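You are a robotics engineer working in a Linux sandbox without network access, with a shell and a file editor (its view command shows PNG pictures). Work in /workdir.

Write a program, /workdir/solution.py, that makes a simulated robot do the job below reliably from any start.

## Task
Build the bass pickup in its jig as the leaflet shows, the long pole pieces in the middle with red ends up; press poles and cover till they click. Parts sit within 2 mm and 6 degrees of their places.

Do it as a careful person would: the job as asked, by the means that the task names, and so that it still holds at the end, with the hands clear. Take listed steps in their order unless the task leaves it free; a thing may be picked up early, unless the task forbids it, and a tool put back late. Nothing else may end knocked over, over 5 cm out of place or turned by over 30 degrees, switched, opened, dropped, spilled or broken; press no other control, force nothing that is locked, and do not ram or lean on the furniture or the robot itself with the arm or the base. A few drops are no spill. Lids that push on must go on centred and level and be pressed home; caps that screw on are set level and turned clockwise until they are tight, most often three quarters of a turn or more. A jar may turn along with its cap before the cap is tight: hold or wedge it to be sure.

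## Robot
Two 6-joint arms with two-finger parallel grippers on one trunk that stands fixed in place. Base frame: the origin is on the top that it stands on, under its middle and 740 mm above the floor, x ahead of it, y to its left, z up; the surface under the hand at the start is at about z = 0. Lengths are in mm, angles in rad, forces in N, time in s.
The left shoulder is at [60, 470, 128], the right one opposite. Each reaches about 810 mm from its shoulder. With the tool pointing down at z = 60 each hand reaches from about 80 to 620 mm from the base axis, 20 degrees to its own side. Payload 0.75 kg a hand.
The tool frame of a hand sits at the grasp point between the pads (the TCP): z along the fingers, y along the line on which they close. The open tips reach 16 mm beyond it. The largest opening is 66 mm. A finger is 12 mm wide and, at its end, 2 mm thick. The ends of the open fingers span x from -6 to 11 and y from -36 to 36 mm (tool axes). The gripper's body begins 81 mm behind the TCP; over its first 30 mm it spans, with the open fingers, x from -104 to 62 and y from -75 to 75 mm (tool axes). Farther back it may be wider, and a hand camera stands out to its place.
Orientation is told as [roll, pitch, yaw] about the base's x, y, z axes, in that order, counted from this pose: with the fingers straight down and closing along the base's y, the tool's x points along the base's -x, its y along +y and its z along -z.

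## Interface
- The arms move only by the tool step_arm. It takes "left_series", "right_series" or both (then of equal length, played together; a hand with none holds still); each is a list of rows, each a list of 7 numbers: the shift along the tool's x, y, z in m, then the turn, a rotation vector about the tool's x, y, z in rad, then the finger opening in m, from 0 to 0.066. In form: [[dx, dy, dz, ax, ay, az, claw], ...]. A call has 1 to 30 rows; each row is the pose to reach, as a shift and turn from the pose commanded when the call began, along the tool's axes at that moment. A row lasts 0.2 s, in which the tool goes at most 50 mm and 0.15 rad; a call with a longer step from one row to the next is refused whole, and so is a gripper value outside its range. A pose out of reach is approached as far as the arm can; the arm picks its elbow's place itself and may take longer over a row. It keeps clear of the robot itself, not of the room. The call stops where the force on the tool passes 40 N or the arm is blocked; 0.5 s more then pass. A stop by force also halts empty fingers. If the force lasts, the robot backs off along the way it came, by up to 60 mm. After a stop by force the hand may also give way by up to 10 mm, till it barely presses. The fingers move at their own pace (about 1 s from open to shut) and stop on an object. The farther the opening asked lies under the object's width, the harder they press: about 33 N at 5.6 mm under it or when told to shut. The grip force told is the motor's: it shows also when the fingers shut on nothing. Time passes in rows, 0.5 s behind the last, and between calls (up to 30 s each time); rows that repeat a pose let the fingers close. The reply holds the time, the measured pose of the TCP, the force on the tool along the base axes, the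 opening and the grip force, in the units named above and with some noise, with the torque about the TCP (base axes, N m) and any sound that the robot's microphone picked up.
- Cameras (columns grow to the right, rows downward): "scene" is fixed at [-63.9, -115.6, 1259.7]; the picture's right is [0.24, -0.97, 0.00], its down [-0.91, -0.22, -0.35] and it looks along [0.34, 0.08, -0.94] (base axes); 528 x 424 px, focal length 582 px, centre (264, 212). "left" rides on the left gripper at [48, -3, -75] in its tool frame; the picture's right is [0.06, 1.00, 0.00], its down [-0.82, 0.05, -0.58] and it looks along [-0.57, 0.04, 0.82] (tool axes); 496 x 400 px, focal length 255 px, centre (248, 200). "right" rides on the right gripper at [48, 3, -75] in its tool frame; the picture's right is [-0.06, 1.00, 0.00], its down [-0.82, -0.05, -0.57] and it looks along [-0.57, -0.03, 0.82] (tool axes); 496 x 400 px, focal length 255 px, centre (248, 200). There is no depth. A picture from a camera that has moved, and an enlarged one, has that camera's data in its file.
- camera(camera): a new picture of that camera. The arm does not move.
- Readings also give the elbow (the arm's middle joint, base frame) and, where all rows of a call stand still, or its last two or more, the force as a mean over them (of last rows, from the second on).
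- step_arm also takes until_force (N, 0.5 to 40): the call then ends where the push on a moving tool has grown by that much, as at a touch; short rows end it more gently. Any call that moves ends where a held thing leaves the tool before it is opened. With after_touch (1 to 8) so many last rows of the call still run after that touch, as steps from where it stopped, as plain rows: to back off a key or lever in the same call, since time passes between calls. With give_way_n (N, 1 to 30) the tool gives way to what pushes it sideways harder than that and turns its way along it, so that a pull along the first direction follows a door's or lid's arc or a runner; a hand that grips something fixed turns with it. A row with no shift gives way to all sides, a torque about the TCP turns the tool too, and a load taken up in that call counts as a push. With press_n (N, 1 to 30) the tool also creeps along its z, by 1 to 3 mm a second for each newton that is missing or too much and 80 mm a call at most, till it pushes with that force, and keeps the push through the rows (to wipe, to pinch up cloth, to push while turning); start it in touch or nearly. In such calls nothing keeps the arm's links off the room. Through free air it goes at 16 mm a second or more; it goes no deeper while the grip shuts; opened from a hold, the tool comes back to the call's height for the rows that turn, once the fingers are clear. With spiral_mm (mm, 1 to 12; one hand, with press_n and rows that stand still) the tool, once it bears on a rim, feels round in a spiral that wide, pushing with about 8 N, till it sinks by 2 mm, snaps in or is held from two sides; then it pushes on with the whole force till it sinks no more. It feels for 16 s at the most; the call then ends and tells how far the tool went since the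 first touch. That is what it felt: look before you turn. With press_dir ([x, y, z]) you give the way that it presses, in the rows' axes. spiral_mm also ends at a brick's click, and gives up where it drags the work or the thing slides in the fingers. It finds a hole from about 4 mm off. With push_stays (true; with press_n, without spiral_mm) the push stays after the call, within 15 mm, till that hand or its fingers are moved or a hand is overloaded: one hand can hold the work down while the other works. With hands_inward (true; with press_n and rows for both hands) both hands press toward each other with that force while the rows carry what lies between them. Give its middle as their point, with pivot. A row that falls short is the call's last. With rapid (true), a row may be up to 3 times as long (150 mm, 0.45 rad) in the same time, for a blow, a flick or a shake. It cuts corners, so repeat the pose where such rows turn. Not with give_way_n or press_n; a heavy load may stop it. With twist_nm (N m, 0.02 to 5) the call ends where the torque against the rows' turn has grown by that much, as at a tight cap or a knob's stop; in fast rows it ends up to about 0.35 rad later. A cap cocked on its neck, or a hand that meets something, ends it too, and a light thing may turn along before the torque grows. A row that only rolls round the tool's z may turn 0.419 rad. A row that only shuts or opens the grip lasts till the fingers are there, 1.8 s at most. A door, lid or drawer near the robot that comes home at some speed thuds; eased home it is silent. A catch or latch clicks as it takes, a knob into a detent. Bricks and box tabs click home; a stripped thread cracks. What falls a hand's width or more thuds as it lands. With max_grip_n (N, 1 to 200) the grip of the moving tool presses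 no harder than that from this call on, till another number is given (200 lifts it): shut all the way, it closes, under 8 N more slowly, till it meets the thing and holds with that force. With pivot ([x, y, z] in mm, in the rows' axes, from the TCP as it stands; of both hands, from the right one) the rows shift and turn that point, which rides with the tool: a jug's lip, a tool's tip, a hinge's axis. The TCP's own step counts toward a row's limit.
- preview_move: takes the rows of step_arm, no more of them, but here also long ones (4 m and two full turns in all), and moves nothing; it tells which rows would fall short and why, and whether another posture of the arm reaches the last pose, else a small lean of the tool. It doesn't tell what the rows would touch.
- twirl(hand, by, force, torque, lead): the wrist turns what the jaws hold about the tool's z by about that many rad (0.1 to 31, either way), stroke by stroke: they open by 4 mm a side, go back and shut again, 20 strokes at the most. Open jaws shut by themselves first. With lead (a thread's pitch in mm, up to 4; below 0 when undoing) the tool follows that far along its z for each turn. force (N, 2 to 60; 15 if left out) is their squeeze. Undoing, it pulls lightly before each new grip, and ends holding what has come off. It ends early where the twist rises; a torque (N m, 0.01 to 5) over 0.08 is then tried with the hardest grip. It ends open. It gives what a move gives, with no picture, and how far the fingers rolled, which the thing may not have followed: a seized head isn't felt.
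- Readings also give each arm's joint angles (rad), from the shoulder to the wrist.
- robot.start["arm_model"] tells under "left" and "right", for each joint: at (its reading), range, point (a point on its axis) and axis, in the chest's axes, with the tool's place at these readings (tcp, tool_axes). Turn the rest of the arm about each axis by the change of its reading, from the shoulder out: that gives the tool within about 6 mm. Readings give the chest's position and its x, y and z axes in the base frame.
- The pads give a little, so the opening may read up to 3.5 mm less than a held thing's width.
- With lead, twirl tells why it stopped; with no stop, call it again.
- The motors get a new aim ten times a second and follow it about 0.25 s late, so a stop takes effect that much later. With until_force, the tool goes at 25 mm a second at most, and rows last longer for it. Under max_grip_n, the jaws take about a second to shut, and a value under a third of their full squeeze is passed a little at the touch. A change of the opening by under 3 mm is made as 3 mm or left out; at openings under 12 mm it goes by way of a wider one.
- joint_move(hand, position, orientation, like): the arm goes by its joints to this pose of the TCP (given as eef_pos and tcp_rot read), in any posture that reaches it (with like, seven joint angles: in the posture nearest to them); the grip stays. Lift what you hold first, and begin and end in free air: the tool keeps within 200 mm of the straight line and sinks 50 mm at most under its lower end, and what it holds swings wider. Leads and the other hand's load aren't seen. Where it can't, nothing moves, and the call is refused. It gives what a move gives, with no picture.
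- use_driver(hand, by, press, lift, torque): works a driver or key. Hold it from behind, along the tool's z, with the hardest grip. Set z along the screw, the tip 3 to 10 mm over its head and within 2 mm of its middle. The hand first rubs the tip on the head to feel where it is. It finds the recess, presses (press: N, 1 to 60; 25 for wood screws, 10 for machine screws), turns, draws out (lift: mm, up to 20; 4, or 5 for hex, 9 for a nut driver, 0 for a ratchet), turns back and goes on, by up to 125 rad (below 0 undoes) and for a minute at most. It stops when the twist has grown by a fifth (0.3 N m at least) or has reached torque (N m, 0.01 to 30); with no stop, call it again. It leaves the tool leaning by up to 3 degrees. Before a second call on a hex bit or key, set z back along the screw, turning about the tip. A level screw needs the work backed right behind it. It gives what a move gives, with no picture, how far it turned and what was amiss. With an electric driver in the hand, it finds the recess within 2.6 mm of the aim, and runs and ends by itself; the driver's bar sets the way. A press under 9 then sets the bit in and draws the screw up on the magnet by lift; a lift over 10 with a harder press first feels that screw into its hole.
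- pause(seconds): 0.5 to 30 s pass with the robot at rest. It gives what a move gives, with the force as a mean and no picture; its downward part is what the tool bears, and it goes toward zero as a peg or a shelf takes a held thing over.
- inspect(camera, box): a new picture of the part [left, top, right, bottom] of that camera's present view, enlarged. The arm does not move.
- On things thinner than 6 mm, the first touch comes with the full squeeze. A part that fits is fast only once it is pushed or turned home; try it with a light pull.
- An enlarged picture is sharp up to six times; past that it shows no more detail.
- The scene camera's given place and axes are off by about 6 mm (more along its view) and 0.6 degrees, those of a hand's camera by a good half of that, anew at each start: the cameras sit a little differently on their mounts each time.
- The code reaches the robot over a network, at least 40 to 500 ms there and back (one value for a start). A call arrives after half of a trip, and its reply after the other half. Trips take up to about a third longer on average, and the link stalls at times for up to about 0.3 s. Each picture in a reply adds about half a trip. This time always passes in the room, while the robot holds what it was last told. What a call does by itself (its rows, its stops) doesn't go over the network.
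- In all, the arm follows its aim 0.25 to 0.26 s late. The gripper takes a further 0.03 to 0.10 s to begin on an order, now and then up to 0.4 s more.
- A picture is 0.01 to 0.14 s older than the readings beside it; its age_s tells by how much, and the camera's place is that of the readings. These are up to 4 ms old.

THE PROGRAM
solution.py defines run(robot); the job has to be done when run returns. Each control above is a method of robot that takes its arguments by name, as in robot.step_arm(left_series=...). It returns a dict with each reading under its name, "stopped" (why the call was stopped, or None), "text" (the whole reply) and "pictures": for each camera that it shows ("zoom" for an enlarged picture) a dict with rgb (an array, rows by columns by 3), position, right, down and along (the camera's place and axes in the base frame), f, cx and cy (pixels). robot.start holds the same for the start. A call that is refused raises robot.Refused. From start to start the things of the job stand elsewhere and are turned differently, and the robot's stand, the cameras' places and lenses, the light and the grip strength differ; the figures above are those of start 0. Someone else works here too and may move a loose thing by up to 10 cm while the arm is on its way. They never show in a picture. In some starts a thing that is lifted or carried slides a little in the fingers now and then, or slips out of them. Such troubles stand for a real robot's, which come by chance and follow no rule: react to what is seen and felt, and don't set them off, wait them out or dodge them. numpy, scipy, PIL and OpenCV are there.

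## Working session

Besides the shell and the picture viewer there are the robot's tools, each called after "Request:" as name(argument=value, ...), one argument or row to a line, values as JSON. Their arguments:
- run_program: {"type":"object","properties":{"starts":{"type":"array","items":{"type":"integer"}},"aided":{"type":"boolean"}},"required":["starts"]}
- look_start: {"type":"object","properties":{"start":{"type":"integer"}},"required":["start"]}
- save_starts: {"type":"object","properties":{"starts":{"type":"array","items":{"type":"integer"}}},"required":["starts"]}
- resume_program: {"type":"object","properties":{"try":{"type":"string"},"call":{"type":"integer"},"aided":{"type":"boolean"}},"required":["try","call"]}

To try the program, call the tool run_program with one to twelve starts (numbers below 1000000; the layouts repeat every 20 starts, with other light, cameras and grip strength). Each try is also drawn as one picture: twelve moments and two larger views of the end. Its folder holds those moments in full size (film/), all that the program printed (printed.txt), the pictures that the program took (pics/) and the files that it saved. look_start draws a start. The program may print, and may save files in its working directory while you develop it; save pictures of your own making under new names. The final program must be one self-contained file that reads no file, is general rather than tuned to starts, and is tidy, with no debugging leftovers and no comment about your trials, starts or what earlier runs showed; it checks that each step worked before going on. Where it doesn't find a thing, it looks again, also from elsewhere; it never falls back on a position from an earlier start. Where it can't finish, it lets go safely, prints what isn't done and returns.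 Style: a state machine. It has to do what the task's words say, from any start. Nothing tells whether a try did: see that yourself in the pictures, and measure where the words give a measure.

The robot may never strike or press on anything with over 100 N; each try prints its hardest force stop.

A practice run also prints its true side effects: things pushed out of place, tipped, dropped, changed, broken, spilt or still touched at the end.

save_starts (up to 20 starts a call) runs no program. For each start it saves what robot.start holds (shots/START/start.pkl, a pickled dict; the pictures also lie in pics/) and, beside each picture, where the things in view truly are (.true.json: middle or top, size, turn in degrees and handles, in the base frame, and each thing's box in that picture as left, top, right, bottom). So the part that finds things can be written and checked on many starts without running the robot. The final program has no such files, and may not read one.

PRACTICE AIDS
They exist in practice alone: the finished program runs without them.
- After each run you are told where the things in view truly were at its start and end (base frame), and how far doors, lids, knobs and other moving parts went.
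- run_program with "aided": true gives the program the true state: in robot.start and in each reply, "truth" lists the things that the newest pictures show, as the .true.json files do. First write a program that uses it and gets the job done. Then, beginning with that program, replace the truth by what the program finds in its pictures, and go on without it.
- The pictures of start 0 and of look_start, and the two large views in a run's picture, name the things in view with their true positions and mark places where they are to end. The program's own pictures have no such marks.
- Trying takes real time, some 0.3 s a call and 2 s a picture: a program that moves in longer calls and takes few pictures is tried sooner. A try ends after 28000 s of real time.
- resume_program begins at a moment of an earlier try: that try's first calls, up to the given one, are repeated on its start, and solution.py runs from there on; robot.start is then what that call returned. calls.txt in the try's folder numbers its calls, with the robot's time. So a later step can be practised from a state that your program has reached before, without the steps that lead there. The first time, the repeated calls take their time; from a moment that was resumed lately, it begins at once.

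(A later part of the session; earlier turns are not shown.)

```bash
cd /workdir && cat src/c_parts.py
```

```text
def finger_edges(gap):
    outer, corner, near, far, root = FINGER
    edges = []
    for s in (1, -1):
        side = lambda point: (point + [0, gap / 2, 0]) * [1, s, 1]
        edges += [line(side(outer), side(corner + 0.08 * (outer - corner)), UP, 0.7),
                  line(side(near + 0.08 * (far - near)), side(far + 0.08 * (near - far)),
                       [0, -s, 0], 0.7),
                  line(side(far + 0.08 * (root - far)), side(root), [0, -s, 0], 1.0)]
    return np.vstack(edges)


def finger_bodies(gap):
    """Points whose hull covers each finger as its own camera sees it."""
    outer, corner, near, far, root = FINGER
    points = np.vstack([FINGER, corner + 3 * (outer - corner), far + 3.2 * (root - far),
                        [[14, 60, -24], [-20, 60, -45], [14, 38, -6]]])
    return [(points + [0, gap / 2, 0]) * [1, s, 1] for s in (1, -1)]


def camera_error(view, gap):
    """What moves the hand camera from its given to its true place; the view is in tool axes."""
    edge = finger_edges(gap)
    light = np.log(view.soft @ LIGHT + 10).astype(np.float32)
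    steps = np.meshgrid(np.arange(-12, 12.1, 0.6), np.arange(-12, 12.1, 0.6), np.arange(-14, 14.1, 1.4))
    shifts = np.stack(steps, -1).reshape(-1, 1, 3) @ view.pose.R.T
    outer, inner = (view.sample(light, view.project(edge[::4, :3] + s * edge[::4, 6:] + shifts))
                    for s in (0.7, -0.7))
    shift = shifts[np.argmax(np.clip(outer - inner, -0.3, 0.3).mean(1)), 0]
    pose, tally = fit([view], lambda eye: [(edge, LIGHT)], Pose(p=shift), [0.008] * 3 + [5] * 3, 1.0, TIP)
    return pose.inverse(), share(tally)


def paint_plate(u, v):
    brass = (box(u, v, 28, 48) & ~box(u, v, 25, 45)) | (box(u, v, 12, 58) & ~box(u, v, 25, 45))
    return 1.0 * (brass | spots(u, v, HOLES, 4.6)) - 0.8 * ~box(u, v, 44, 74)


def plate_edges(eye, empty=HOLES):
    top, foot = rectangle(24.92, 44.9, PLATE_Z), rectangle(24.92, 44.9, FLOOR_Z)
    near = facing(top, eye) > 0
    sides = np.vstack([top[~near], foot[near]])
    rims = [np.zeros((0, 9))]
    for x, y in empty:
        rim, floor = circle([x, y, PLATE_Z], HOLE_R), circle([x, y, FLOOR_Z], HOLE_R)
        if eye[2] - PLATE_Z > 0.62 * np.hypot(eye[0] - x, eye[1] - y):
            rims += [rim[facing(rim, eye) > 0.45], floor[facing(floor, eye) < -0.6]]
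    return [(sides, YELLOW), (np.vstack(rims), -YELLOW)]


def grid_lines(axis, around, half):
    """The mat's lines that cross one axis of the plate's frame, near a point."""
    edges = []
    first = np.ceil((around[axis] - half - GRID_PHASE) / GRID) * GRID + GRID_PHASE
    for at in np.arange(first, around[axis] + half, GRID):
        ends = np.full((2, 3), MAT_Z)
        ends[:, axis], ends[:, 1 - axis] = at, around[1 - axis] + np.array([-half, half])
        edge = line(*ends, np.eye(3)[axis], 4.0)
        edges.append(edge[np.abs(wrap(edge[:, 1 - axis] - GRID_PHASE, GRID)) > 2])
    return np.vstack(edges)


def on_mat(view, edge, pose):
    """The samples of an edge that show in blue surroundings."""
    pixels = view.project(pose(edge[:, :3]))
    blue = cv2.erode((blueness(view.soft) > 0.12).astype(np.uint8), np.ones((7, 7), np.uint8))
    return edge[view.sees(pixels) & (view.sample(blue, pixels, cv2.INTER_NEAREST) > 0)]


def grid_phase(view, board, around, half=70.0):
    """Where the mat's lines lie in the board's axes as this view tells."""
    steps = np.arange(-half, half, 0.5)
    points = np.stack(np.broadcast_arrays(around[0] + steps[None], around[1] + steps[:, None], MAT_Z), -1)
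    pixels = view.project(board(points))
    colours = view.sample(view.soft, pixels)
    blue = ((blueness(colours) > 0.12) & view.sees(pixels)).astype(np.uint8)
    blue = cv2.erode(blue, np.ones((13, 13), np.uint8))
    light = np.log(colours @ LIGHT + 10).astype(np.float32)
    ridges = np.clip(light - cv2.blur(light, (11, 11)), 0, 0.1) * blue
    phase = []
    for axis in (0, 1):
        folded = ridges.sum(axis).reshape(-1, int(2 * GRID)).sum(0)
        folded = folded / (blue.sum(axis).reshape(-1, int(2 * GRID)).sum(0) + 50)
        folded = sum(np.roll(folded, k) for k in range(-2, 3))
        phase.append((around[axis] - half + 0.5 * np.argmax(folded)) % GRID)
    return np.array(phase)


def fit_board(view, board, landmarks, around, half, tilt, reach, least=0.2):
    """The board's pose as the baseplate and the mat round a point tell it, or None."""
    grid = [(on_mat(view, grid_lines(axis, around, half), board), "grid") for axis in (0, 1)]
    pose, tally = fit([view], lambda eye: landmarks(eye) + grid, board, [tilt] * 3 + [4, 4, 6], reach, around)
    plate = tally[:-2].sum(0)
    both_ways = all(share([plate, lines]) > 0.5 and plate[0] + lines[0] > 24 for lines in tally[-2:])
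    good = both_ways and share(tally) > 0.6 and (plate[1] < 80 or share(plate) > least)
    if not good: print(' no fix', tally.tolist(), note())  # dbg
    return pose if good else None


def track_board(view, board, landmarks):
    """The board's pose, from a guess that is off by less than half a square of the mat, or None."""
    spot = view.size * [0.5, 0.3]
    around = board.inverse()(view.on_plane(spot if view.rays(spot)[2] < -0.5 else spot * [1, 0], MAT_Z))
    pose = fit_board(view, board, landmarks, around, 130, 0.03, 3.0)
    if pose is None:
        guess = board @ Pose(p=[*wrap(grid_phase(view, board, around) - GRID_PHASE, GRID), 0])
        pose = fit_board(view, guess, landmarks, around, 130, 0.03, 4.5)
    close = pose is not None and np.abs(board.inverse()(pose(around)) - around)[:2].max() < GRID / 2
    return pose if close else None


def find_board(view, around, landmarks):
    """The board's pose, with its baseplate anywhere near a place, or None."""
    res, middle = 0.7, PLATE_Z * UP
    image, seen, places = view.from_above([around[0], around[1], PLATE_Z - 2], (200, 260), res)
    if seen.sum() < 5000:
        return None
    for score, row, column, yaw in match(tint(image, YELLOW), seen, paint_plate, (50, 80), res, 2):
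        if score > 0.35:
            pose = level(wrap(yaw, np.pi), places[row, column] * [1, 1, 0])
            pose = fit([view], landmarks, pose, [0.05] * 3 + [8, 8, 15], 4.0, middle)[0]
            for half in (85, 150):
                pose = pose and fit_board(view, pose, landmarks, middle, half, 0.08, 3.5, 0.5)
            if pose is not None:
                return pose
    return None


class Pole:
    """A pole piece.  Its origin is under its foot, z along it."""

    width, half, stroke, zoom = 2 * POLE_R, (POLE_R, POLE_R), PLATE_Z - FLOOR_Z, 4.5
    clearances, entry, usual_spot = (8.0, 4.5, 2.0), (2.2, 3.2), (30, 180)

    def __init__(self, name, height, flat, red, bloom):
        """bloom is how much nearer than it is its bright end makes it look."""
        self.name, self.height, self.flat, self.red, self.bloom = name, height, flat, red, bloom
        self.top = height * UP
        self.body = np.vstack([circle(z * UP, POLE_R, 12)[:, :3] for z in (0, height)])

    def end(self, z, outward, eye):
        """The near and the far rim of one end, as far as an eye sees them."""
        slope = outward * (eye[2] - z) / max(np.hypot(*eye[:2]), 1e-3)
        rim = (z * UP, self.flat) if slope > -0.7 else ((z - outward * CHAMFER) * UP, POLE_R)
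        far = circle(z * UP, self.flat, 16, heading(eye) + np.pi, 1.7 if slope < 1.2 else 3.4)
        return circle(*rim, 22, heading(eye), 2.4), far if slope > 0.3 else far[:0]

    def edges(self, eye, lowest=0.0):
        """What an eye sees of it from that height up: its top, collar, sides and foot."""
        toward, away = heading(eye), max(np.hypot(*eye[:2]), 1e-3)
        near, far = self.end(self.height, 1, eye)
        collar = circle(self.top - (CAP if self.red else CHAMFER) * UP, POLE_R - 0.03, 24, toward, 2.4)
        collar[:, 6:] = 0.3 * collar[:, 6:] - UP
        outs = [turn((toward + s * np.arccos(min(POLE_R / away, 1.0))) * UP)[:, 0] for s in (1, -1)]
        sides = [line(POLE_R * out + (lowest + 2) * UP, POLE_R * out + self.top - 4 * UP, out, 0.7)
                 for out in outs]
        foot = np.vstack(self.end(0.0, -1, eye))
        if eye[2] < 0.4 * away + self.height:
            foot = np.vstack([foot, circle(CHAMFER * UP, POLE_R - 0.03, 12, toward, 2.4)])
            caps = [line(*(POLE_R * out + self.top - z * UP for z in (CAP, CHAMFER)), out, 0.16) for out in outs]
            collar = np.vstack([collar] + caps * self.red)
        return [(near, "any"), (far, "any"), (collar, -RED if self.red else "any"),
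                (np.vstack(sides), "any"), (foot[:0] if lowest else foot, "any")]

    def fitted(self, view, guess, loose, reach, lowest=0.0):
        pose, tally = fit([view], lambda eye: self.edges(eye, lowest), guess, loose, reach, self.top)
        if loose[-1] > 1:
            pose = pose.shifted(self.bloom * unit(pose(self.top) - view.pose.p))
        return pose, tally

    def either_way(self, held):
        """The pose in the hand; a plain pole's top is whichever end lies toward the palm."""
        return held @ about(self.top / 2, [0, np.pi, 0]) if held.R[2, 2] > 0 and not self.red else held

    def in_hand(self, view, start, closing, rock=0.2, lowest=0.0):
        """Its pose between the fingers, or None.  There it can only slide and rock."""
        eye, axis = start.inverse()(view.pose.p), start.R.T @ closing
        ray = unit(eye - self.top)
        rocked = [about(self.top, a * axis) for a in np.arange(-rock, rock + 0.01, 0.025)]
        best, met = None, 0.0
        for depth in (0, -4, 4):
            tries = [start @ pose.shifted(b * np.cross(axis, ray) + c * axis + depth * ray) for pose in rocked
                     for b in np.arange(-4 - 8 * rock, 4 + 8 * rock, 0.35) for c in (-0.7, 0, 0.7)]
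            pose = likeliest(view, self.edges(eye, lowest), tries)
            pose, tally = self.fitted(view, pose, [0.03, 0.03, 1e-4, 3, 3, 3], 0.6, lowest)
            if share(tally) < 0.7: print('  held tally', depth, tally.tolist(), note())  # dbg
            if share(tally) > met and (share(tally[:2]) > 0.7 if lowest else tally[-1, 0] >= 8):
                best, met = pose, share(tally)
            if met > 0.85:
                break
        return best if met > (0.7 if lowest else 0.65) else None

    def standing(self, view, foot, doubt, lowest=10.0, loose=(0.003, 2.0, 0.3)):
        """Its pose, upright with its foot near a place, or None.  loose: in tilt, aside, in height."""
        steps = np.arange(-doubt, doubt + 0.1, 0.35)
        tries = [Pose(p=foot + [x, y, 0]) for x in steps for y in steps]
        pose = likeliest(view, self.edges(view.pose.p - foot, lowest), tries)
        tilt, aside, up = loose
        pose, tally = self.fitted(view, pose, [tilt, tilt, 1e-4, aside, aside, up], 0.6, lowest)
        if SHOW: print('  standing tally', tally.tolist(), note())  # dbg
        clear = share(tally[:3]) > 0.7 and tally[:3, 0].sum() >= 30
        return pose if clear and is_red(view, pose(self.top)) == self.red else None

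    def laid(self, middle, along, toward=UP):
        """Its pose when it lies with its top toward along."""
        across = unit(np.cross(along, toward))
        return Pose(np.array([np.cross(across, along), across, along]).T, middle - along * self.height / 2)

    def clearest(self, view, pose, shifts):
        """A score and the pose, at the one of some shifts at which it shows best."""
        tries = [pose.shifted(shift) for shift in shifts]
        scores = clearness(view, self.edges(pose.inverse()(view.pose.p)), tries, 0.7 * view.scale(pose.p))
        caps = view.sample(view.soft, view.project(at_poses(tries, [[POLE_R, 0, self.height - 2.2]])))
        scores += 0.05 * ((tint(caps[:, 0], RED) > 0.55) == self.red)
        return scores.max(), tries[np.argmax(scores)]

    def lying(self, view, middle, doubt):
        """Its pose, lying or leaning with its middle near a point and at that height, or None."""
        shifts = [(x, y, 0) for x, y in product(np.arange(-doubt, doubt + 0.1, 1.2), repeat=2)]
        levels = [self.clearest(view, self.laid(middle, turn(yaw * UP)[:, 0], view.pose.p - middle), shifts)
                  for yaw in np.arange(0, np.pi * (1 + self.red), 0.12)]
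        fits = [self.pitched(view, flat, most)
                for _, flat in sorted(levels, key=lambda scored: -scored[0])[:5] for most in (0.0, 1.0)]
        met, pose = max(fits, key=lambda fitted: fitted[0] - 0.1 * min(4 * abs(fitted[1].R[2, 2]), 1))
        along = unit(pose.R[:, 2] * [1, 1, abs(pose.R[2, 2]) > 0.25])
        along = along if self.red or along[2] >= 0 else -along
        return self.laid(view.on_plane(view.project(pose(self.top / 2)), middle[2]), along) if met > 0.7 else None

    def pitched(self, view, flat, most):
        """How well it fits, and its pose, pitched that much at most along the line of a level pose."""
        shifts = [a * flat.R[:, 2] + b * flat.R[:, 1] for a in np.arange(-7, 7.1, 0.5) for b in (0, -0.6, 0.6)]
        pose = max((self.clearest(view, flat @ about(self.top / 2, [0, pitch, 0]), shifts)
                    for pitch in np.arange(-most, most + 0.01, 0.1)), key=lambda scored: scored[0])[1]
        for reach in (0.7 + 0.8 * most, 0.7):
            pose, tally = fit([view], self.edges, pose, [0.15, 0.01 + 0.09 * most, 1e-4, 0.4, 3, 3], reach,
                              self.top / 2, 0.4 * view.scale(pose.p))
        heights = (-2, 2.5, self.height / 2, self.height - 2.2, self.height + 2 - 4 * self.red)
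        reds = [is_red(view, pose([POLE_R, 0, z])) for z in heights]
        if SHOW: print('  lying tally', tally.tolist(), reds, round(np.degrees(pose.tilt)), note())  # dbg
        clear = min(share(tally[k]) for k in (0, 3, 4)) > 0.55 and reds == [False] * 3 + [self.red] * 2
        return share(tally) * clear, pose

    def near(self, view, guess):
        """Its pose where it rests near a guess, or None."""
        if guess.tilt < UPRIGHT:
            return self.standing(view, guess.p, 8.0, loose=(0.003, 2.0, 3.0))
        return self.lying(view, guess(self.top / 2), 10.0)

    def sightings(self, view, board, around):
        """Places at which something like it shows in a wide view, the nearest to a point first."""
        points = [first_ground(board.inverse(), view, pixel, POLE_R) for pixel in small_things(view, self.red)]
        points = [board(point) for point in points if point[0] < LEAFLET[0]]
        return sorted(points, key=lambda point: np.linalg.norm(point - around))[:12]

    def close_up(self, hand, board, point):
        """Its pose, standing or lying, in an enlarged picture of a sighting, or None."""
        view = hand.look(point, 6)
        pixel = view.project(point)
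        for height, without in product((self.height - 1, self.height / 2), (RACK, None)):
            spot = first_ground(board.inverse(), view, pixel, height, without)
            pose = self.standing(view, board(spot) - height * UP, 4.5)
            if pose is not None:
                return pose
        pose = self.lying(view, point, 13.2)
        if pose is None:
            return None
        middle = pose(self.top / 2)
        ends = [(pose(z * UP), np.hypot(*pose.R[:2, 2]) * POLE_R) for z in (2, self.height / 2, self.height - 2)]
        rise = max(first_ground(board.inverse(), view, view.project(end), above)[2] - end[2] for end, above in ends)
        return pose.shifted(view.on_plane(view.project(middle), middle[2] + rise) - middle)

    def in_place(self, view, home):
        """Its pose at or over its place in the jig, or None."""
        for rise in (0.0, self.stroke):
            pose = self.standing(view, home(rise * UP), 1.5, 12, (0.02, 2.0, 2.0))
            if pose is not None:
                return pose
        return None


class Slab:
    """A coil or the cover: a block with holes.  Its origin is under its middle, y along it."""

    clearances, zoom = (5.0, 3.0, 1.5), 1.0

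    def __init__(self, name, size, corner, lip, holes, hole_r, light, stroke, entry, bite, usual_spot):
        self.name, self.corner, self.lip, self.holes, self.hole_r = name, corner, lip, holes, hole_r
        self.light, self.stroke, self.entry, self.bite = light, stroke, entry, bite
        self.usual_spot = usual_spot
        self.width, self.length, self.height = size
        self.half, self.top = (self.width / 2, self.length / 2), self.height * UP
        self.body = np.array([[x, y, z] for x in (0.5, -0.5) for y in (0.5, -0.5) for z in (0, 1)]) * size

    def edges(self, eye):
        """The far side of its top, its near side, and the near rims of its holes."""
        top, lower = (rectangle(*self.half, self.height - z, self.corner, 1.0) for z in (0, self.lip))
        near = facing(top, eye) > 0
        rims = np.vstack([circle([x, y, self.height], self.hole_r) for x, y in self.holes])
        sides = np.vstack([lower[near]] + [top[near]] * (self.lip > 5))
        return [(top[~near], "any"), (sides, "any"), (rims[facing(rims, eye) > -0.2], "any")]

    def outline(self, u, v):
        return box(v, u, *self.half)

    def paint(self, u, v):
        return self.outline(u, v) & ~spots(v, u, self.holes, self.hole_r)

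    def fitted(self, view, guess, loose, reaches=()):
        """Its pose from a guess, or None.  The near side, with its many edges, is fitted last."""
        for reach in reaches:
            guess = fit([view], lambda eye: self.edges(eye)[::2], guess, loose, reach, self.top)[0]
        guess = self.likeliest(view, [guess @ Pose(p=[0, y, 0]) for y in (0, PITCH, -PITCH)])
        pose, tally = fit([view], self.edges, guess, loose, 1.2, self.top)
        if SHOW or share(tally) < 0.8: print('  slab tally', tally.tolist(), note())  # dbg
        clear = share(tally[:2]) > 0.65 and share(tally[2]) > 0.7 and tally[::2, 0].min() >= 15
        return pose if clear else None

    def evenness(self, view, poses):
        """For each of many poses, how well its top shows as an even face with other colours all round."""
        rims = np.vstack([circle([x, y, self.height], self.hole_r, 10) for x, y in self.holes])
        edge = np.vstack([rectangle(*self.half, self.height, self.corner, 7.0), rims * np.repeat([1, 1, -1], 3)])
        pixels = view.project(at_poses(poses, np.vstack([edge[:, :3] + s * edge[:, 6:] for s in (1.6, -1.2, -3.4)])))
        outer, inner, deep = np.split(view.sample(view.soft, pixels), 3, axis=1)
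        score = contrast(outer, inner) - contrast(inner, deep)
        return np.where(view.sees(pixels[:, :len(edge)]), score, 0.06).sum(1)

    def likeliest(self, view, poses):
        return poses[int(np.argmax(self.evenness(view, poses)))]

    def tumbled(self, view, guess):
        """Its pose where it rests askew on something, seen about where a level guess is, or None."""
        def edges(eye):
            bottom = rectangle(*self.half, 0.0, self.corner, 1.0)
            return self.edges(eye) + [(bottom[facing(bottom, eye) > 0.1], "any")]

        middle, along = guess(self.top), guess.R[:, 1]
        ray, steps = unit(view.pose.p - middle), np.arange(-9, 9.1, 1.8)
        shifts = [guess.R @ [x, y + PITCH * k, 0] for x in steps for y in steps for k in (0, 1, -1)]
        starts = []
        for roll, pitch in product(np.arange(-0.75, 0.8, 0.25), (0, 0.3, -0.3)):
            turned = [about(middle, pitch * unit(np.cross(along, ray)) + yaw * ray) @ about(middle, roll * along) @ guess
                      for yaw in (0, 0.06, -0.06)]
            pose = self.likeliest(view, [pose.shifted(shift) for pose in turned for shift in shifts])
            starts.append(self.likeliest(view, [pose.shifted(depth * ray) for depth in np.arange(-24, 25, 6)]))
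        fits = []
        for k in np.argsort(-self.evenness(view, starts))[:8]:
            pose = starts[k]
            for reach in (2.5, 1.2):
                pose, tally = fit([view], edges, pose, [0.2, 0.2, 0.1, 6, 6, 15], reach, self.top)
            if SHOW: print('  tumbled', tally.tolist(), pose.p, pose.R[:, 2])  # dbg
            fits.append((share(tally) * (min(share(tally[:2]), share(tally[2])) > 0.6), pose))
        met, pose = max(fits, key=lambda fitted: fitted[0])
        return pose if met > 0.65 else None

    def either_way(self, held):
        return held

    def in_hand(self, view, start, closing, rock=0.2):
        """Its pose between the fingers, or None.  There it can only slide and rock."""
        loose = [0.1, 0.004, 0.02, 1.5, 3, 3]
        tries = [start @ about(self.top, [a, 0, 0]).shifted([0, y, z]) for a in np.arange(-rock, rock + 0.01, 0.04)
                 for y in np.arange(-40 * rock, 40 * rock + 0.1, 1.0) for z in np.arange(-6, 6.1, 1.5)]
        return self.fitted(view, self.likeliest(view, tries), loose, [1.8]) or self.fitted(view, start, loose)

    def near(self, view, guess):
        """Its pose where it rests near a guess, or None."""
        roll, steps = 0.1 if self.lip > 5 else 0.03, np.arange(-15, 15.1, 1.5)
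        for rock in ([0, 0], [0.2, 0], [-0.2, 0], [0, 2 * roll], [0, -2 * roll]):
            tries = [(guess @ about(self.top, [*rock, yaw])).shifted([x, y, 0])
                     for yaw in (0, 0.06, -0.06) for x in steps for y in steps]
            pose = self.fitted(view, self.likeliest(view, tries), [0.1, roll, 0.1, 6, 6, 6], (3.5, 2.2))
            if pose is not None:
                return pose
        return None

    def sightings(self, view, board, around):
        """Level poses at which its outline or its holes show in a wide view: on the mat, then on the jig."""
        poses = []
        for middle, floor, half in ((around, MAT_Z, (260, 260)), (board.p, 45.0, (90, 110))):
            image, seen, places = view.from_above([*middle[:2], floor + self.height], half, 0.6)
            if seen.sum() < 3000:
                continue
            cues = [(brightness(image), self.paint, 5)] if self.light else [
                (brightness(image), self.paint, -3), (dullness(image), self.outline, 5)]
            found = [hit for shade, paint, margin in cues
                     for hit in match(shade, seen, paint, np.add(self.half[::-1], margin), 0.6, half[0] // 85)]
            poses += [level(yaw + np.pi / 2, places[row, column] - self.top)
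                      for score, row, column, yaw in sorted(found, reverse=True) if score > 0.5]
        return [pose for pose in poses if board.inverse()(pose.p)[0] < LEAFLET[0]]

    def close_up(self, hand, board, guess):
        """Its pose in an enlarged picture of a sighting, or None."""
        pose = self.near(hand.look(guess(self.top), 3.2), guess)
        return pose if pose is not None and -12 < pose.p[2] < 62 and pose.tilt < 0.6 else None

    def in_place(self, view, home):
        """Its pose at or over its place in the jig, or None.  The poles then fill its holes."""
        outline = lambda eye: [(self.edges(eye)[0][0], -LIGHT if self.light else LIGHT)]
        fits = [fit([view], outline, home.shifted(rise * UP), [0.03, 0.01, 0.005, 0.2, 0.2, 3], 1.2, self.top)
                for rise in np.arange(0, self.stroke + 2, 3.0)]
        pose, tally = max(fits, key=lambda fitted: share(fitted[1]))
        face = view.project(pose([[x * self.width, y, self.height] for x in (-0.36, 0.36) for y in (-19, 0, 19)]))
        light = np.median(brightness(view.sample(view.soft, face))) > np.median(brightness(view.soft))
        if SHOW or share(tally) < 0.7: print('  in place tally', [t[0].tolist() for _, t in fits], light, note())  # dbg
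        return pose if share(tally) > 0.55 and tally[0, 0] > 50 and light == self.light else None


def brightness(rgb):
    return np.log(rgb @ LIGHT + 10).astype(np.float32)


def dullness(rgb):
    """High where the colour is a dark neutral."""
    return np.exp(-((blueness(rgb) + 0.05) / 0.3) ** 2) * np.clip((170 - rgb @ LIGHT) / 50, 0, 1)


def is_red(view, point):
    return bool(tint(view.sample(view.soft, view.project(point)), RED) > 0.55)


def beside(block, points):
    """How far points of the board's frame are from a block, seen from above (inside: under 0)."""
    return np.max(np.abs(np.asarray(points)[..., :2] - block[0]) - block[1], -1)


def first_ground(to_board, view, pixel, above, without=None):
    """The point in the board's frame at which a pixel's ray is that far above what lies under it."""
    for block in BLOCKS:
        point = to_board(view.on_plane(pixel, block[2] + above))
        if block is not without and beside(block, point) < 0:
            return point
    return to_board(view.on_plane(pixel, above))


def patches(view, mask, least):
    """The pole-sized patches of a mask, no narrower than least: middle, pixels and surroundings of each."""
    scale = view.scale(view.on_plane(view.size * [0.5, 0.25], MAT_Z))
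    square = lambda side: np.ones((side, side), np.uint8)
    mask = cv2.morphologyEx(np.uint8(mask & (view.hidden == 0)), cv2.MORPH_OPEN, square(int(least * scale) + 1))
    count, labels, stats, middles = cv2.connectedComponentsWithStats(mask)
    for k in range(1, count):
        size = stats[k, 2:] / view.scale(view.on_plane(middles[k], MAT_Z)) ** np.array([1, 1, 2])
        if 4 * least < size[2] < 440 and size[:2].max() < 40 and view.rays(middles[k])[2] < -0.5:
            inside = np.uint8(labels == k)
            yield middles[k], inside > 0, cv2.dilate(inside, square(9)) > cv2.dilate(inside, square(5))


def small_things(view, red):
    """Pixels at which something small, either red or of steel, stands out from its surroundings."""
    colours = np.log(view.soft + 10)
    off = colours - cv2.medianBlur(np.uint8(45 * colours), 37) / 45
    odd = np.linalg.norm([0.8 * off @ LIGHT, 1.3 * off @ YELLOW, off @ RED], axis=0)
    masks = [(off @ RED > 0.5, 2.0)] if red else [(off @ LIGHT > 0.3, 3.0), (odd > 0.5, 4.0), (odd > 0.28, 4.0)]
    pixels = []
    for middle, inside, around in (patch for mask in masks for patch in patches(view, *mask)):
        yellow, reddest = np.percentile(colours[inside] @ YELLOW, [20, 80]), np.percentile(colours[inside] @ RED, 90)
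        steel = yellow[0] < 0.2 and yellow[1] > -0.15 and reddest < 0.65 and (off[inside] @ LIGHT).max() > -0.3
        apart = np.percentile(np.linalg.norm(colours[around] - np.median(colours[inside], 0), axis=1), 10) > 0.16
        if apart and (reddest > 0.72 if red else steel) and all(np.hypot(*middle - other) > 10 for other in pixels):
            pixels.append(middle)
    return pixels


LONG = Pole("long pole", 26.0, flat=3.68, red=True, bloom=0.2)
SHORT = Pole("short pole", 22.0, flat=3.58, red=False, bloom=0.7)
COIL = Slab("coil", (23.85, 85.2, 12.0), corner=5.0, lip=1.1, holes=[(0.0, y) for y in PITCHES], hole_r=5.03,
            light=True, stroke=21.5, entry=(7.0, 12.5), bite=6.5, usual_spot=(100, -110))
COVER = Slab("cover", (56.0, 96.0, 19.0), corner=1.5, lip=19.0, holes=HOLES, hole_r=5.17,
             light=False, stroke=16.5, entry=(9.0, 14.5), bite=11.0, usual_spot=(-100, -170))

# The leaflet's steps: each part with its place in the baseplate's frame.
PLAN = ([(LONG, (x, y, FLOOR_Z)) for y in (-9.5, 9.5) for x in ROWS[::-1]]
        + [(SHORT, (x, y, FLOOR_Z)) for y in (-28.5, 28.5) for x in ROWS[::-1]]
        + [(COIL, (x, 0.0, PLATE_Z)) for x in ROWS[::-1]] + [(COVER, (0.0, 0.0, FLOOR_Z))])
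```

```bash
cd /workdir && cat src/a_math.py src/b_vision.py
```

```text
"""Builds the bass pickup in its jig: long poles, short poles, coils, cover.

The arms' readings are off by millimetres and degrees, so every step is aimed
with the hand cameras: known edges (baseplate, mat grid, parts, fingertips) are
fitted to enlarged pictures.  Lengths are in mm, in the robot's base frame.
"""
import re
from itertools import product

import cv2
import numpy as np
from scipy.spatial.transform import Rotation

UP = np.array([0.0, 0.0, 1.0])
DOWN_POSE = np.diag([-1.0, 1.0, -1.0])

# The kit.  Heights are over the table; the plate's frame has y along its length.
MAT_Z, JIG_Z, FLOOR_Z, PLATE_Z = 12.0, 26.0, 28.0, 32.5
GRID, GRID_PHASE = 20.0, 14.0
HOLE_R, POLE_R, CHAMFER, CAP = 4.97, 4.74, 1.19, 3.76
ROWS, PITCH, PITCHES = (-12.5, 12.5), 19.0, (-28.5, -9.5, 9.5, 28.5)
HOLES = [(x, y) for x in ROWS for y in PITCHES]
# What the board is made up of, from the top down: middle, half size, height.
CLAMPS, JIG = ((0, 0), (26, 66), PLATE_Z), ((0, 0), (44, 74), JIG_Z)
RACK, MAT = ((35, 173), (65, 65), 22.0), ((20, 0), (140, 260), MAT_Z)
BLOCKS = (CLAMPS, JIG, RACK, MAT)
LEAFLET = (192.0, 0.65)  # Its foot's x, and how it leans back.
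SURVEY = [(30, 180), (0, 0), (100, -110), (-100, -170), (110, 60), (10, -200), (-100, 60), (-90, 220),
          (130, 200), (-10, -310), (-190, -160), (0, 310), (-190, 80), (-190, -310), (120, -280)]
YARD = [(-80, 200), (-80, 140), (-80, 80), (-80, 0), (100, 40), (100, -60), (0, -140), (-60, -200), (80, -180)]
# Where a pole is aimed at its first and further tries: across, and toward the hand.
AIMS = [(0, 0.6), (0, 1.1), (0, 0.2), (0.6, 0.6), (-0.6, 0.6), (0, -0.4)]

# Colour directions in which an edge is sought.
LIGHT = np.array([0.33, 0.34, 0.33])
YELLOW = np.array([0.5, 0.5, -1.0])
RED = np.array([1.0, -0.7, -0.3])

# Outline of a fingertip in the tool's axes, y counted from its inner face.
FINGER = np.array([[10.0, 7.69, 3.0], [7.35, 1.59, 16.67], [7.55, -0.03, 16.05],
                   [-2.35, -0.1, 15.95], [-9.69, 1.94, -4.0]])
TIP = np.array([2.6, 0.0, 16.0])
PALM = np.array([[x, y, -81.0] for x in (-104, 62) for y in (-75, -35, 0, 35, 75)])
FREE_VIEW = np.array([-0.22, 0.0, 0.975])
OPEN = 66.0
POLE_GRIP = 13.5
LEANS = (-0.56, 1.06)  # How far the tool can lean close over the mat.
UPRIGHT = 0.3
SAG = 3.0
FREE_LAG = 15.0
STIFFNESS = np.array([280, 280, 450, 100, 100, 100]) * 1e3  # N mm to the rad
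RISING = np.array([0, 0.022, 0.007, -0.002, 0.005, 0])  # How far the joints trail as the tool rises.
SHOULDER_PLAY = 0.012
BENT_ELBOW = 0.2
STEERING = 0.65
SHOW = False  # dbg


def turn(vector):
    return Rotation.from_rotvec(np.array(vector, float)).as_matrix()


def turn_of(matrix):
    return Rotation.from_matrix(matrix).as_rotvec()


def orthonormal(matrix):
    u, _, v = np.linalg.svd(np.array(matrix, float))
    return u @ v


def unit(vector):
    vector = np.asarray(vector, float)
    return vector / np.maximum(np.linalg.norm(vector, axis=-1, keepdims=True), 1e-12)


def wrap(angle, period=2 * np.pi):
    return (angle + period / 2) % period - period / 2


def heading(vector):
    return float(np.arctan2(vector[1], vector[0]))


def tool_axes(yaw, lean=0.0):
    """Fingers down, the camera looking toward yaw, the tips leaning that way too."""
    return turn(yaw * UP) @ turn([0, -lean, 0]) @ DOWN_POSE


class Pose:
    """A rigid placement: axes R and origin p."""

    def __init__(self, R=None, p=(0, 0, 0)):
        self.R = np.eye(3) if R is None else np.array(R, float)
        self.p = np.array(p, float)

    def __call__(self, points):
        return np.asarray(points, float) @ self.R.T + self.p

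    def __matmul__(self, other):
        return Pose(self.R @ other.R, self(other.p))

    def inverse(self):
        return Pose(self.R.T, -self.R.T @ self.p)

    def shifted(self, shift):
        return Pose(self.R, self.p + shift)

    @property
    def yaw(self):
        return heading(self.R[:, 0])

    @property
    def tilt(self):
        return float(np.arccos(np.clip(self.R[2, 2], -1, 1)))


def level(yaw, p):
    return Pose(turn(yaw * UP), p)


def about(point, vector):
    """A turn about a point."""
    R = turn(vector)
    return Pose(R, point - R @ point)
class View:
    """A picture with the best known pose of its camera."""

    def __init__(self, picture, pose=None):
        self.rgb = np.asarray(picture["rgb"])[..., :3].astype(np.float32)
        self.soft = cv2.GaussianBlur(self.rgb, (0, 0), 1.0)
        self.f = float(picture["f"])
        self.centre = np.array([picture["cx"], picture["cy"]], float) - 0.5
        self.size = np.array(self.rgb.shape[1::-1])
        self.pose = pose or given_pose(picture)
        self.hidden = np.zeros(self.rgb.shape[:2], np.uint8)

    def project(self, points):
        x = (np.asarray(points, float) - self.pose.p) @ self.pose.R
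        return self.f * x[..., :2] / np.maximum(x[..., 2:], 1.0) + self.centre

    def rays(self, pixels):
        pixels = np.asarray(pixels, float)
        x = np.concatenate([(pixels - self.centre) / self.f, np.ones_like(pixels[..., :1])], -1)
        return unit(x @ self.pose.R.T)

    def on_plane(self, pixels, z):
        rays = self.rays(pixels)
        return self.pose.p + rays * (z - self.pose.p[2]) / np.minimum(rays[..., 2:], -1e-3)

    def scale(self, point):
        """Pixels to the mm at that point."""
        return self.f / max(float((point - self.pose.p) @ self.pose.R[:, 2]), 1.0)

    def sample(self, image, pixels, how=cv2.INTER_LINEAR):
        flat = np.clip(np.asarray(pixels, np.float32).reshape(-1, 2), -1e4, 1e4)
        count, width = len(flat), 512
        flat = np.vstack([flat, np.zeros((-count % width or width, 2), np.float32)])
        out = cv2.remap(image, flat.reshape(-1, width, 2), None, how,
                        borderMode=cv2.BORDER_REPLICATE)
        out = out.reshape(len(flat), -1)[:count]
        return out.reshape(np.shape(pixels)[:-1] + image.shape[2:])

    def sees(self, pixels, margin=3):
        inside = np.all((pixels > margin) & (pixels < self.size - 1 - margin), -1)
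        return inside & (self.sample(self.hidden, pixels, cv2.INTER_NEAREST) == 0)

    def hide(self, points, grow=3):
        """Marks the outline of a convex thing as hiding what lies behind it."""
        hull = cv2.convexHull(np.clip(self.project(points), -5e3, 5e3).astype(np.int32))
        cv2.fillConvexPoly(self.hidden, hull, 1)
        if grow:
            cv2.polylines(self.hidden, [hull], True, 1, 2 * int(grow))

    def from_above(self, centre, half, res):
        """The level plane through centre as a map; also where it is seen, and its places."""
        x = centre[0] + np.arange(-half[0], half[0], 1 / res)
        y = centre[1] + np.arange(-half[1], half[1], 1 / res)
        places = np.stack(np.broadcast_arrays(x[None], y[:, None], centre[2]), -1)
        pixels = self.project(places)
        blur = 0.4 * self.scale(np.asarray(centre, float)) / res
        image = cv2.GaussianBlur(self.rgb, (0, 0), float(np.clip(blur, 0.5, 4)))
        return self.sample(image, pixels), self.sees(pixels, 1), places


def given_pose(picture):
    axes = np.array([picture["right"], picture["down"], picture["along"]], float).T
    return Pose(orthonormal(axes), picture["position"])


def tint(rgb, direction):
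    """How far the colour lies that way, whatever the brightness."""
    return np.log(rgb + 10.0) @ direction


def blueness(rgb):
    return np.log(rgb[..., 2] + 10.0) - np.log(rgb[..., 0] + 10.0)


# An edge is an array of samples: place, direction along it, direction across it.

def line(a, b, across, step=2.0):
    a, b = np.array(a, float), np.array(b, float)
    n = max(2, int(np.linalg.norm(b - a) / step))
    places = a + (b - a) * ((np.arange(n) + 0.5) / n)[:, None]
    return np.hstack([places, np.tile(unit(b - a), (n, 1)), np.tile(across, (n, 1))])


def circle(centre, radius, n=24, middle=0.0, span=2 * np.pi):
    a = middle + span * ((np.arange(n) + 0.5) / n - 0.5)
    out = np.stack([np.cos(a), np.sin(a), 0 * a], 1)
    return np.hstack([np.array(centre, float) + radius * out, np.cross(UP, out), out])


def rectangle(a, b, z, corner=1.5, step=2.0):
    sides = [line([s * a, corner - b, z], [s * a, b - corner, z], [s, 0, 0], step) for s in (1, -1)]
    ends = [line([corner - a, s * b, z], [a - corner, s * b, z], [0, s, 0], step) for s in (1, -1)]
    return np.vstack(sides + ends)


def facing(edge, eye):
    """Cosine between each sample's outward direction and the level way to the eye."""
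    return np.sum(unit((eye - edge[:, :3]) * [1, 1, 0]) * edge[:, 6:], 1)


def placed(edge, pose):
    return np.hstack([pose(edge[:, :3]), edge[:, 3:6] @ pose.R.T, edge[:, 6:] @ pose.R.T])


def profiles(view, edge, reach):
    """Colours across each sample of an edge, reach pixels to either side."""
    pixels = view.project(edge[:, :3])
    along = unit(view.project(edge[:, :3] + 0.1 * edge[:, 3:6]) - pixels)
    across = np.stack([-along[:, 1], along[:, 0]], 1)
    outward = view.project(edge[:, :3] + 0.1 * edge[:, 6:]) - pixels
    across *= np.where(np.sum(across * outward, 1) < 0, -1, 1)[:, None]
    row = pixels[:, None] + np.arange(-reach, reach + 1.0)[None, :, None] * across[:, None]
    colours = sum(view.sample(view.soft, row + k * along[:, None]) for k in (-2, 0, 2)) / 3
    return pixels, across, colours


def find_edge(view, edge, colour, reach):
    """Seeks each sample's edge nearby; gives its pixel, normal and strength (0: none).

    colour is the way the colour changes outward, "any" or "grid" (a light line on blue).
    """
    pixels, across, colours = profiles(view, edge, reach + 4)
    light = colours @ LIGHT
    if isinstance(colour, str) and colour == "grid":
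        score = light[:, 3:-3] - np.maximum(light[:, :-6], light[:, 6:])
        score = score * (blueness(colours).min(1) > 0.1)[:, None]
    else:
        change = (colours[:, 4:-2] - colours[:, 2:-4]) / 2
        score = np.linalg.norm(change, axis=2) / 1.7 if isinstance(colour, str) else change @ colour
    steps = np.arange(-reach - 1, reach + 2.0)
    relative = score / (light[:, 3:-3] + 25)
    peak = (score[:, 1:-1] >= score[:, :-2]) & (score[:, 1:-1] >= score[:, 2:])
    near = 1 - 0.5 * (steps[1:-1] / (reach + 1)) ** 2
    k = np.argmax(relative[:, 1:-1] * peak * near, 1) + 1
    i = np.arange(len(k))
    a, b, c = score[i, k - 1], score[i, k], score[i, k + 1]
    offset = steps[k] + np.clip(0.5 * (a - c) / np.minimum(a - 2 * b + c, -1e-6), -0.5, 0.5)
    found = pixels + offset[:, None] * across
    good = peak[i, k - 1] & (relative[i, k] > 0.012) & (b > 0.9) & view.sees(found)
    return found, across, np.where(good, relative[i, k], 0.0)


def fit(views, model, pose, loose, reach, pivot=None, within=1.2):
    """Moves a model's pose till its edges lie on those of the views.

    model(eye) lists (edge, colour) in its own frame as seen from eye.  loose is the
    doubt in the pose: three turns and three shifts, in the model's axes, about pivot.
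    reach is how far edges are sought at first, in mm.  Gives the pose and, for each
    edge, how many of its samples were met within so many pixels and how many were in sight.
    """
    pivot = np.zeros(3) if pivot is None else np.asarray(pivot, float)
    prior = np.diag(1 / np.asarray(loose, float) ** 2)
    start, x = pose, np.zeros(6)
    models = [model(pose.inverse()(view.pose.p)) for view in views]
    scales = [view.scale(pose(pivot)) for view in views]
    rounds = 2 + max(0, int(np.ceil(np.log(max(reach * max(scales), 2) / 2) / np.log(1.6))))
    for k in range(rounds):
        marks = []
        for view, edges, scale in zip(views, models, scales):
            pixels = int(max(2, round(reach * scale / 1.6 ** k)))
            for number, (edge, colour) in enumerate(edges):
                edge = edge[view.sees(view.project(pose(edge[:, :3])))]
                if len(edge):
                    found = find_edge(view, placed(edge, pose), colour, pixels)
                    marks.append((view, number, edge[:, :3], *found, pixels))
        for _ in range(4):
            H, g = prior.copy(), -prior @ x
            for view, _, points, found, across, strength, pixels in marks:
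                miss = np.sum((found - view.project(pose(points))) * across, 1)
                cam = (pose(points) - view.pose.p) @ view.pose.R
                depth = np.maximum(cam[:, 2:], 1.0)
                slope = np.hstack([across, -np.sum(across * cam[:, :2], 1)[:, None] / depth])
                slope = view.f / depth * slope @ view.pose.R.T @ start.R
                J = np.hstack([np.cross((points - pivot) @ turn(x[:3]).T, slope), slope])
                spread = max(0.5, pixels / 4)
                w = np.minimum(strength / 0.04, 1) / (1 + (miss / spread) ** 2) / (2 * spread) ** 2
                H += J.T @ (J * w[:, None])
                g += J.T @ (w * miss)
            x += np.linalg.solve(H, g)
            pose = start @ Pose(turn(x[:3]), pivot + x[3:] - turn(x[:3]) @ pivot)
    tally = np.zeros((len(models[0]), 2), int)
    for view, number, points, found, across, strength, _ in marks:
        miss = np.sum((found - view.project(pose(points))) * across, 1)
        tally[number] += [np.sum((strength > 0) & (np.abs(miss) < within)), len(points)]
    return pose, tally


def at_poses(poses, points):
    return np.einsum("nij,mj->nmi", [pose.R for pose in poses], points) + [pose.p[None] for pose in poses]


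def contrast(a, b):
    return np.minimum(np.linalg.norm(a - b, axis=-1) / ((a + b) @ LIGHT / 2 + 25), 0.25)


def clearness(view, edges, poses, width):
    """For each of many poses, how clearly the colour changes across the edges."""
    edge = np.vstack([edge[::2] for edge, _ in edges])
    pixels = view.project(at_poses(poses, edge[:, :3]))
    along = unit(view.project(at_poses(poses, edge[:, :3] + 0.1 * edge[:, 3:6])) - pixels)
    across = width * along[..., ::-1] * [-1, 1]
    change = contrast(view.sample(view.soft, pixels + across), view.sample(view.soft, pixels - across))
    return np.where(view.sees(pixels), change, 0.08).mean(1)


def likeliest(view, edges, poses):
    return poses[int(np.argmax(clearness(view, edges, poses, 2.0)))]


def share(tally):
    met, sought = np.reshape(tally, (-1, 2)).sum(0)
    return met / max(sought, 1)


def match(image, seen, paint, half, res, count=1, step=6):
    """Best matches of a painted pattern in a map: (score, row, column, yaw) each."""
    image = np.where(seen, image, np.median(image[seen])).astype(np.float32)
    n = int(np.hypot(*half) * res) + 1
    image = cv2.copyMakeBorder(image, n, n, n, n, cv2.BORDER_REPLICATE)
    y, x = np.mgrid[-n:n + 1, -n:n + 1] / res
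    best, yaws = np.full(seen.shape, -1.0), np.zeros(seen.shape)
    for yaw in np.radians(np.arange(0, 180, step)):
        u, v = x * np.cos(yaw) + y * np.sin(yaw), y * np.cos(yaw) - x * np.sin(yaw)
        inside = ((np.abs(u) < half[0]) & (np.abs(v) < half[1])).astype(np.float32)
        pattern = cv2.GaussianBlur(paint(u, v).astype(np.float32), (0, 0), 1.2 * res)
        pattern = (pattern - pattern[inside > 0].mean()) * inside
        total, squares, product = (cv2.matchTemplate(a, b, cv2.TM_CCORR) for a, b in (
            (image, inside), (image * image, inside), (image, pattern)))
        spread = np.maximum(squares - total ** 2 / inside.sum(), 0) + 0.03 ** 2 * inside.sum()
        score = product / np.sqrt(spread * np.sum(pattern ** 2))
        yaws[score > best] = yaw
        best = np.maximum(best, score)
    best[~seen] = -1
    found = []
    for _ in range(count):
        row, column = np.unravel_index(np.argmax(best), best.shape)
        found.append((float(best[row, column]), row, column, yaws[row, column]))
        cv2.circle(best, (int(column), int(row)), int(min(half) * res * 1.2), -1, -1)
    return found


def spots(u, v, places, radius):
    return np.any([np.hypot(u - x, v - y) < radius for x, y in places], 0)


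def box(u, v, a, b):
    return (np.abs(u) < a) & (np.abs(v) < b)
```

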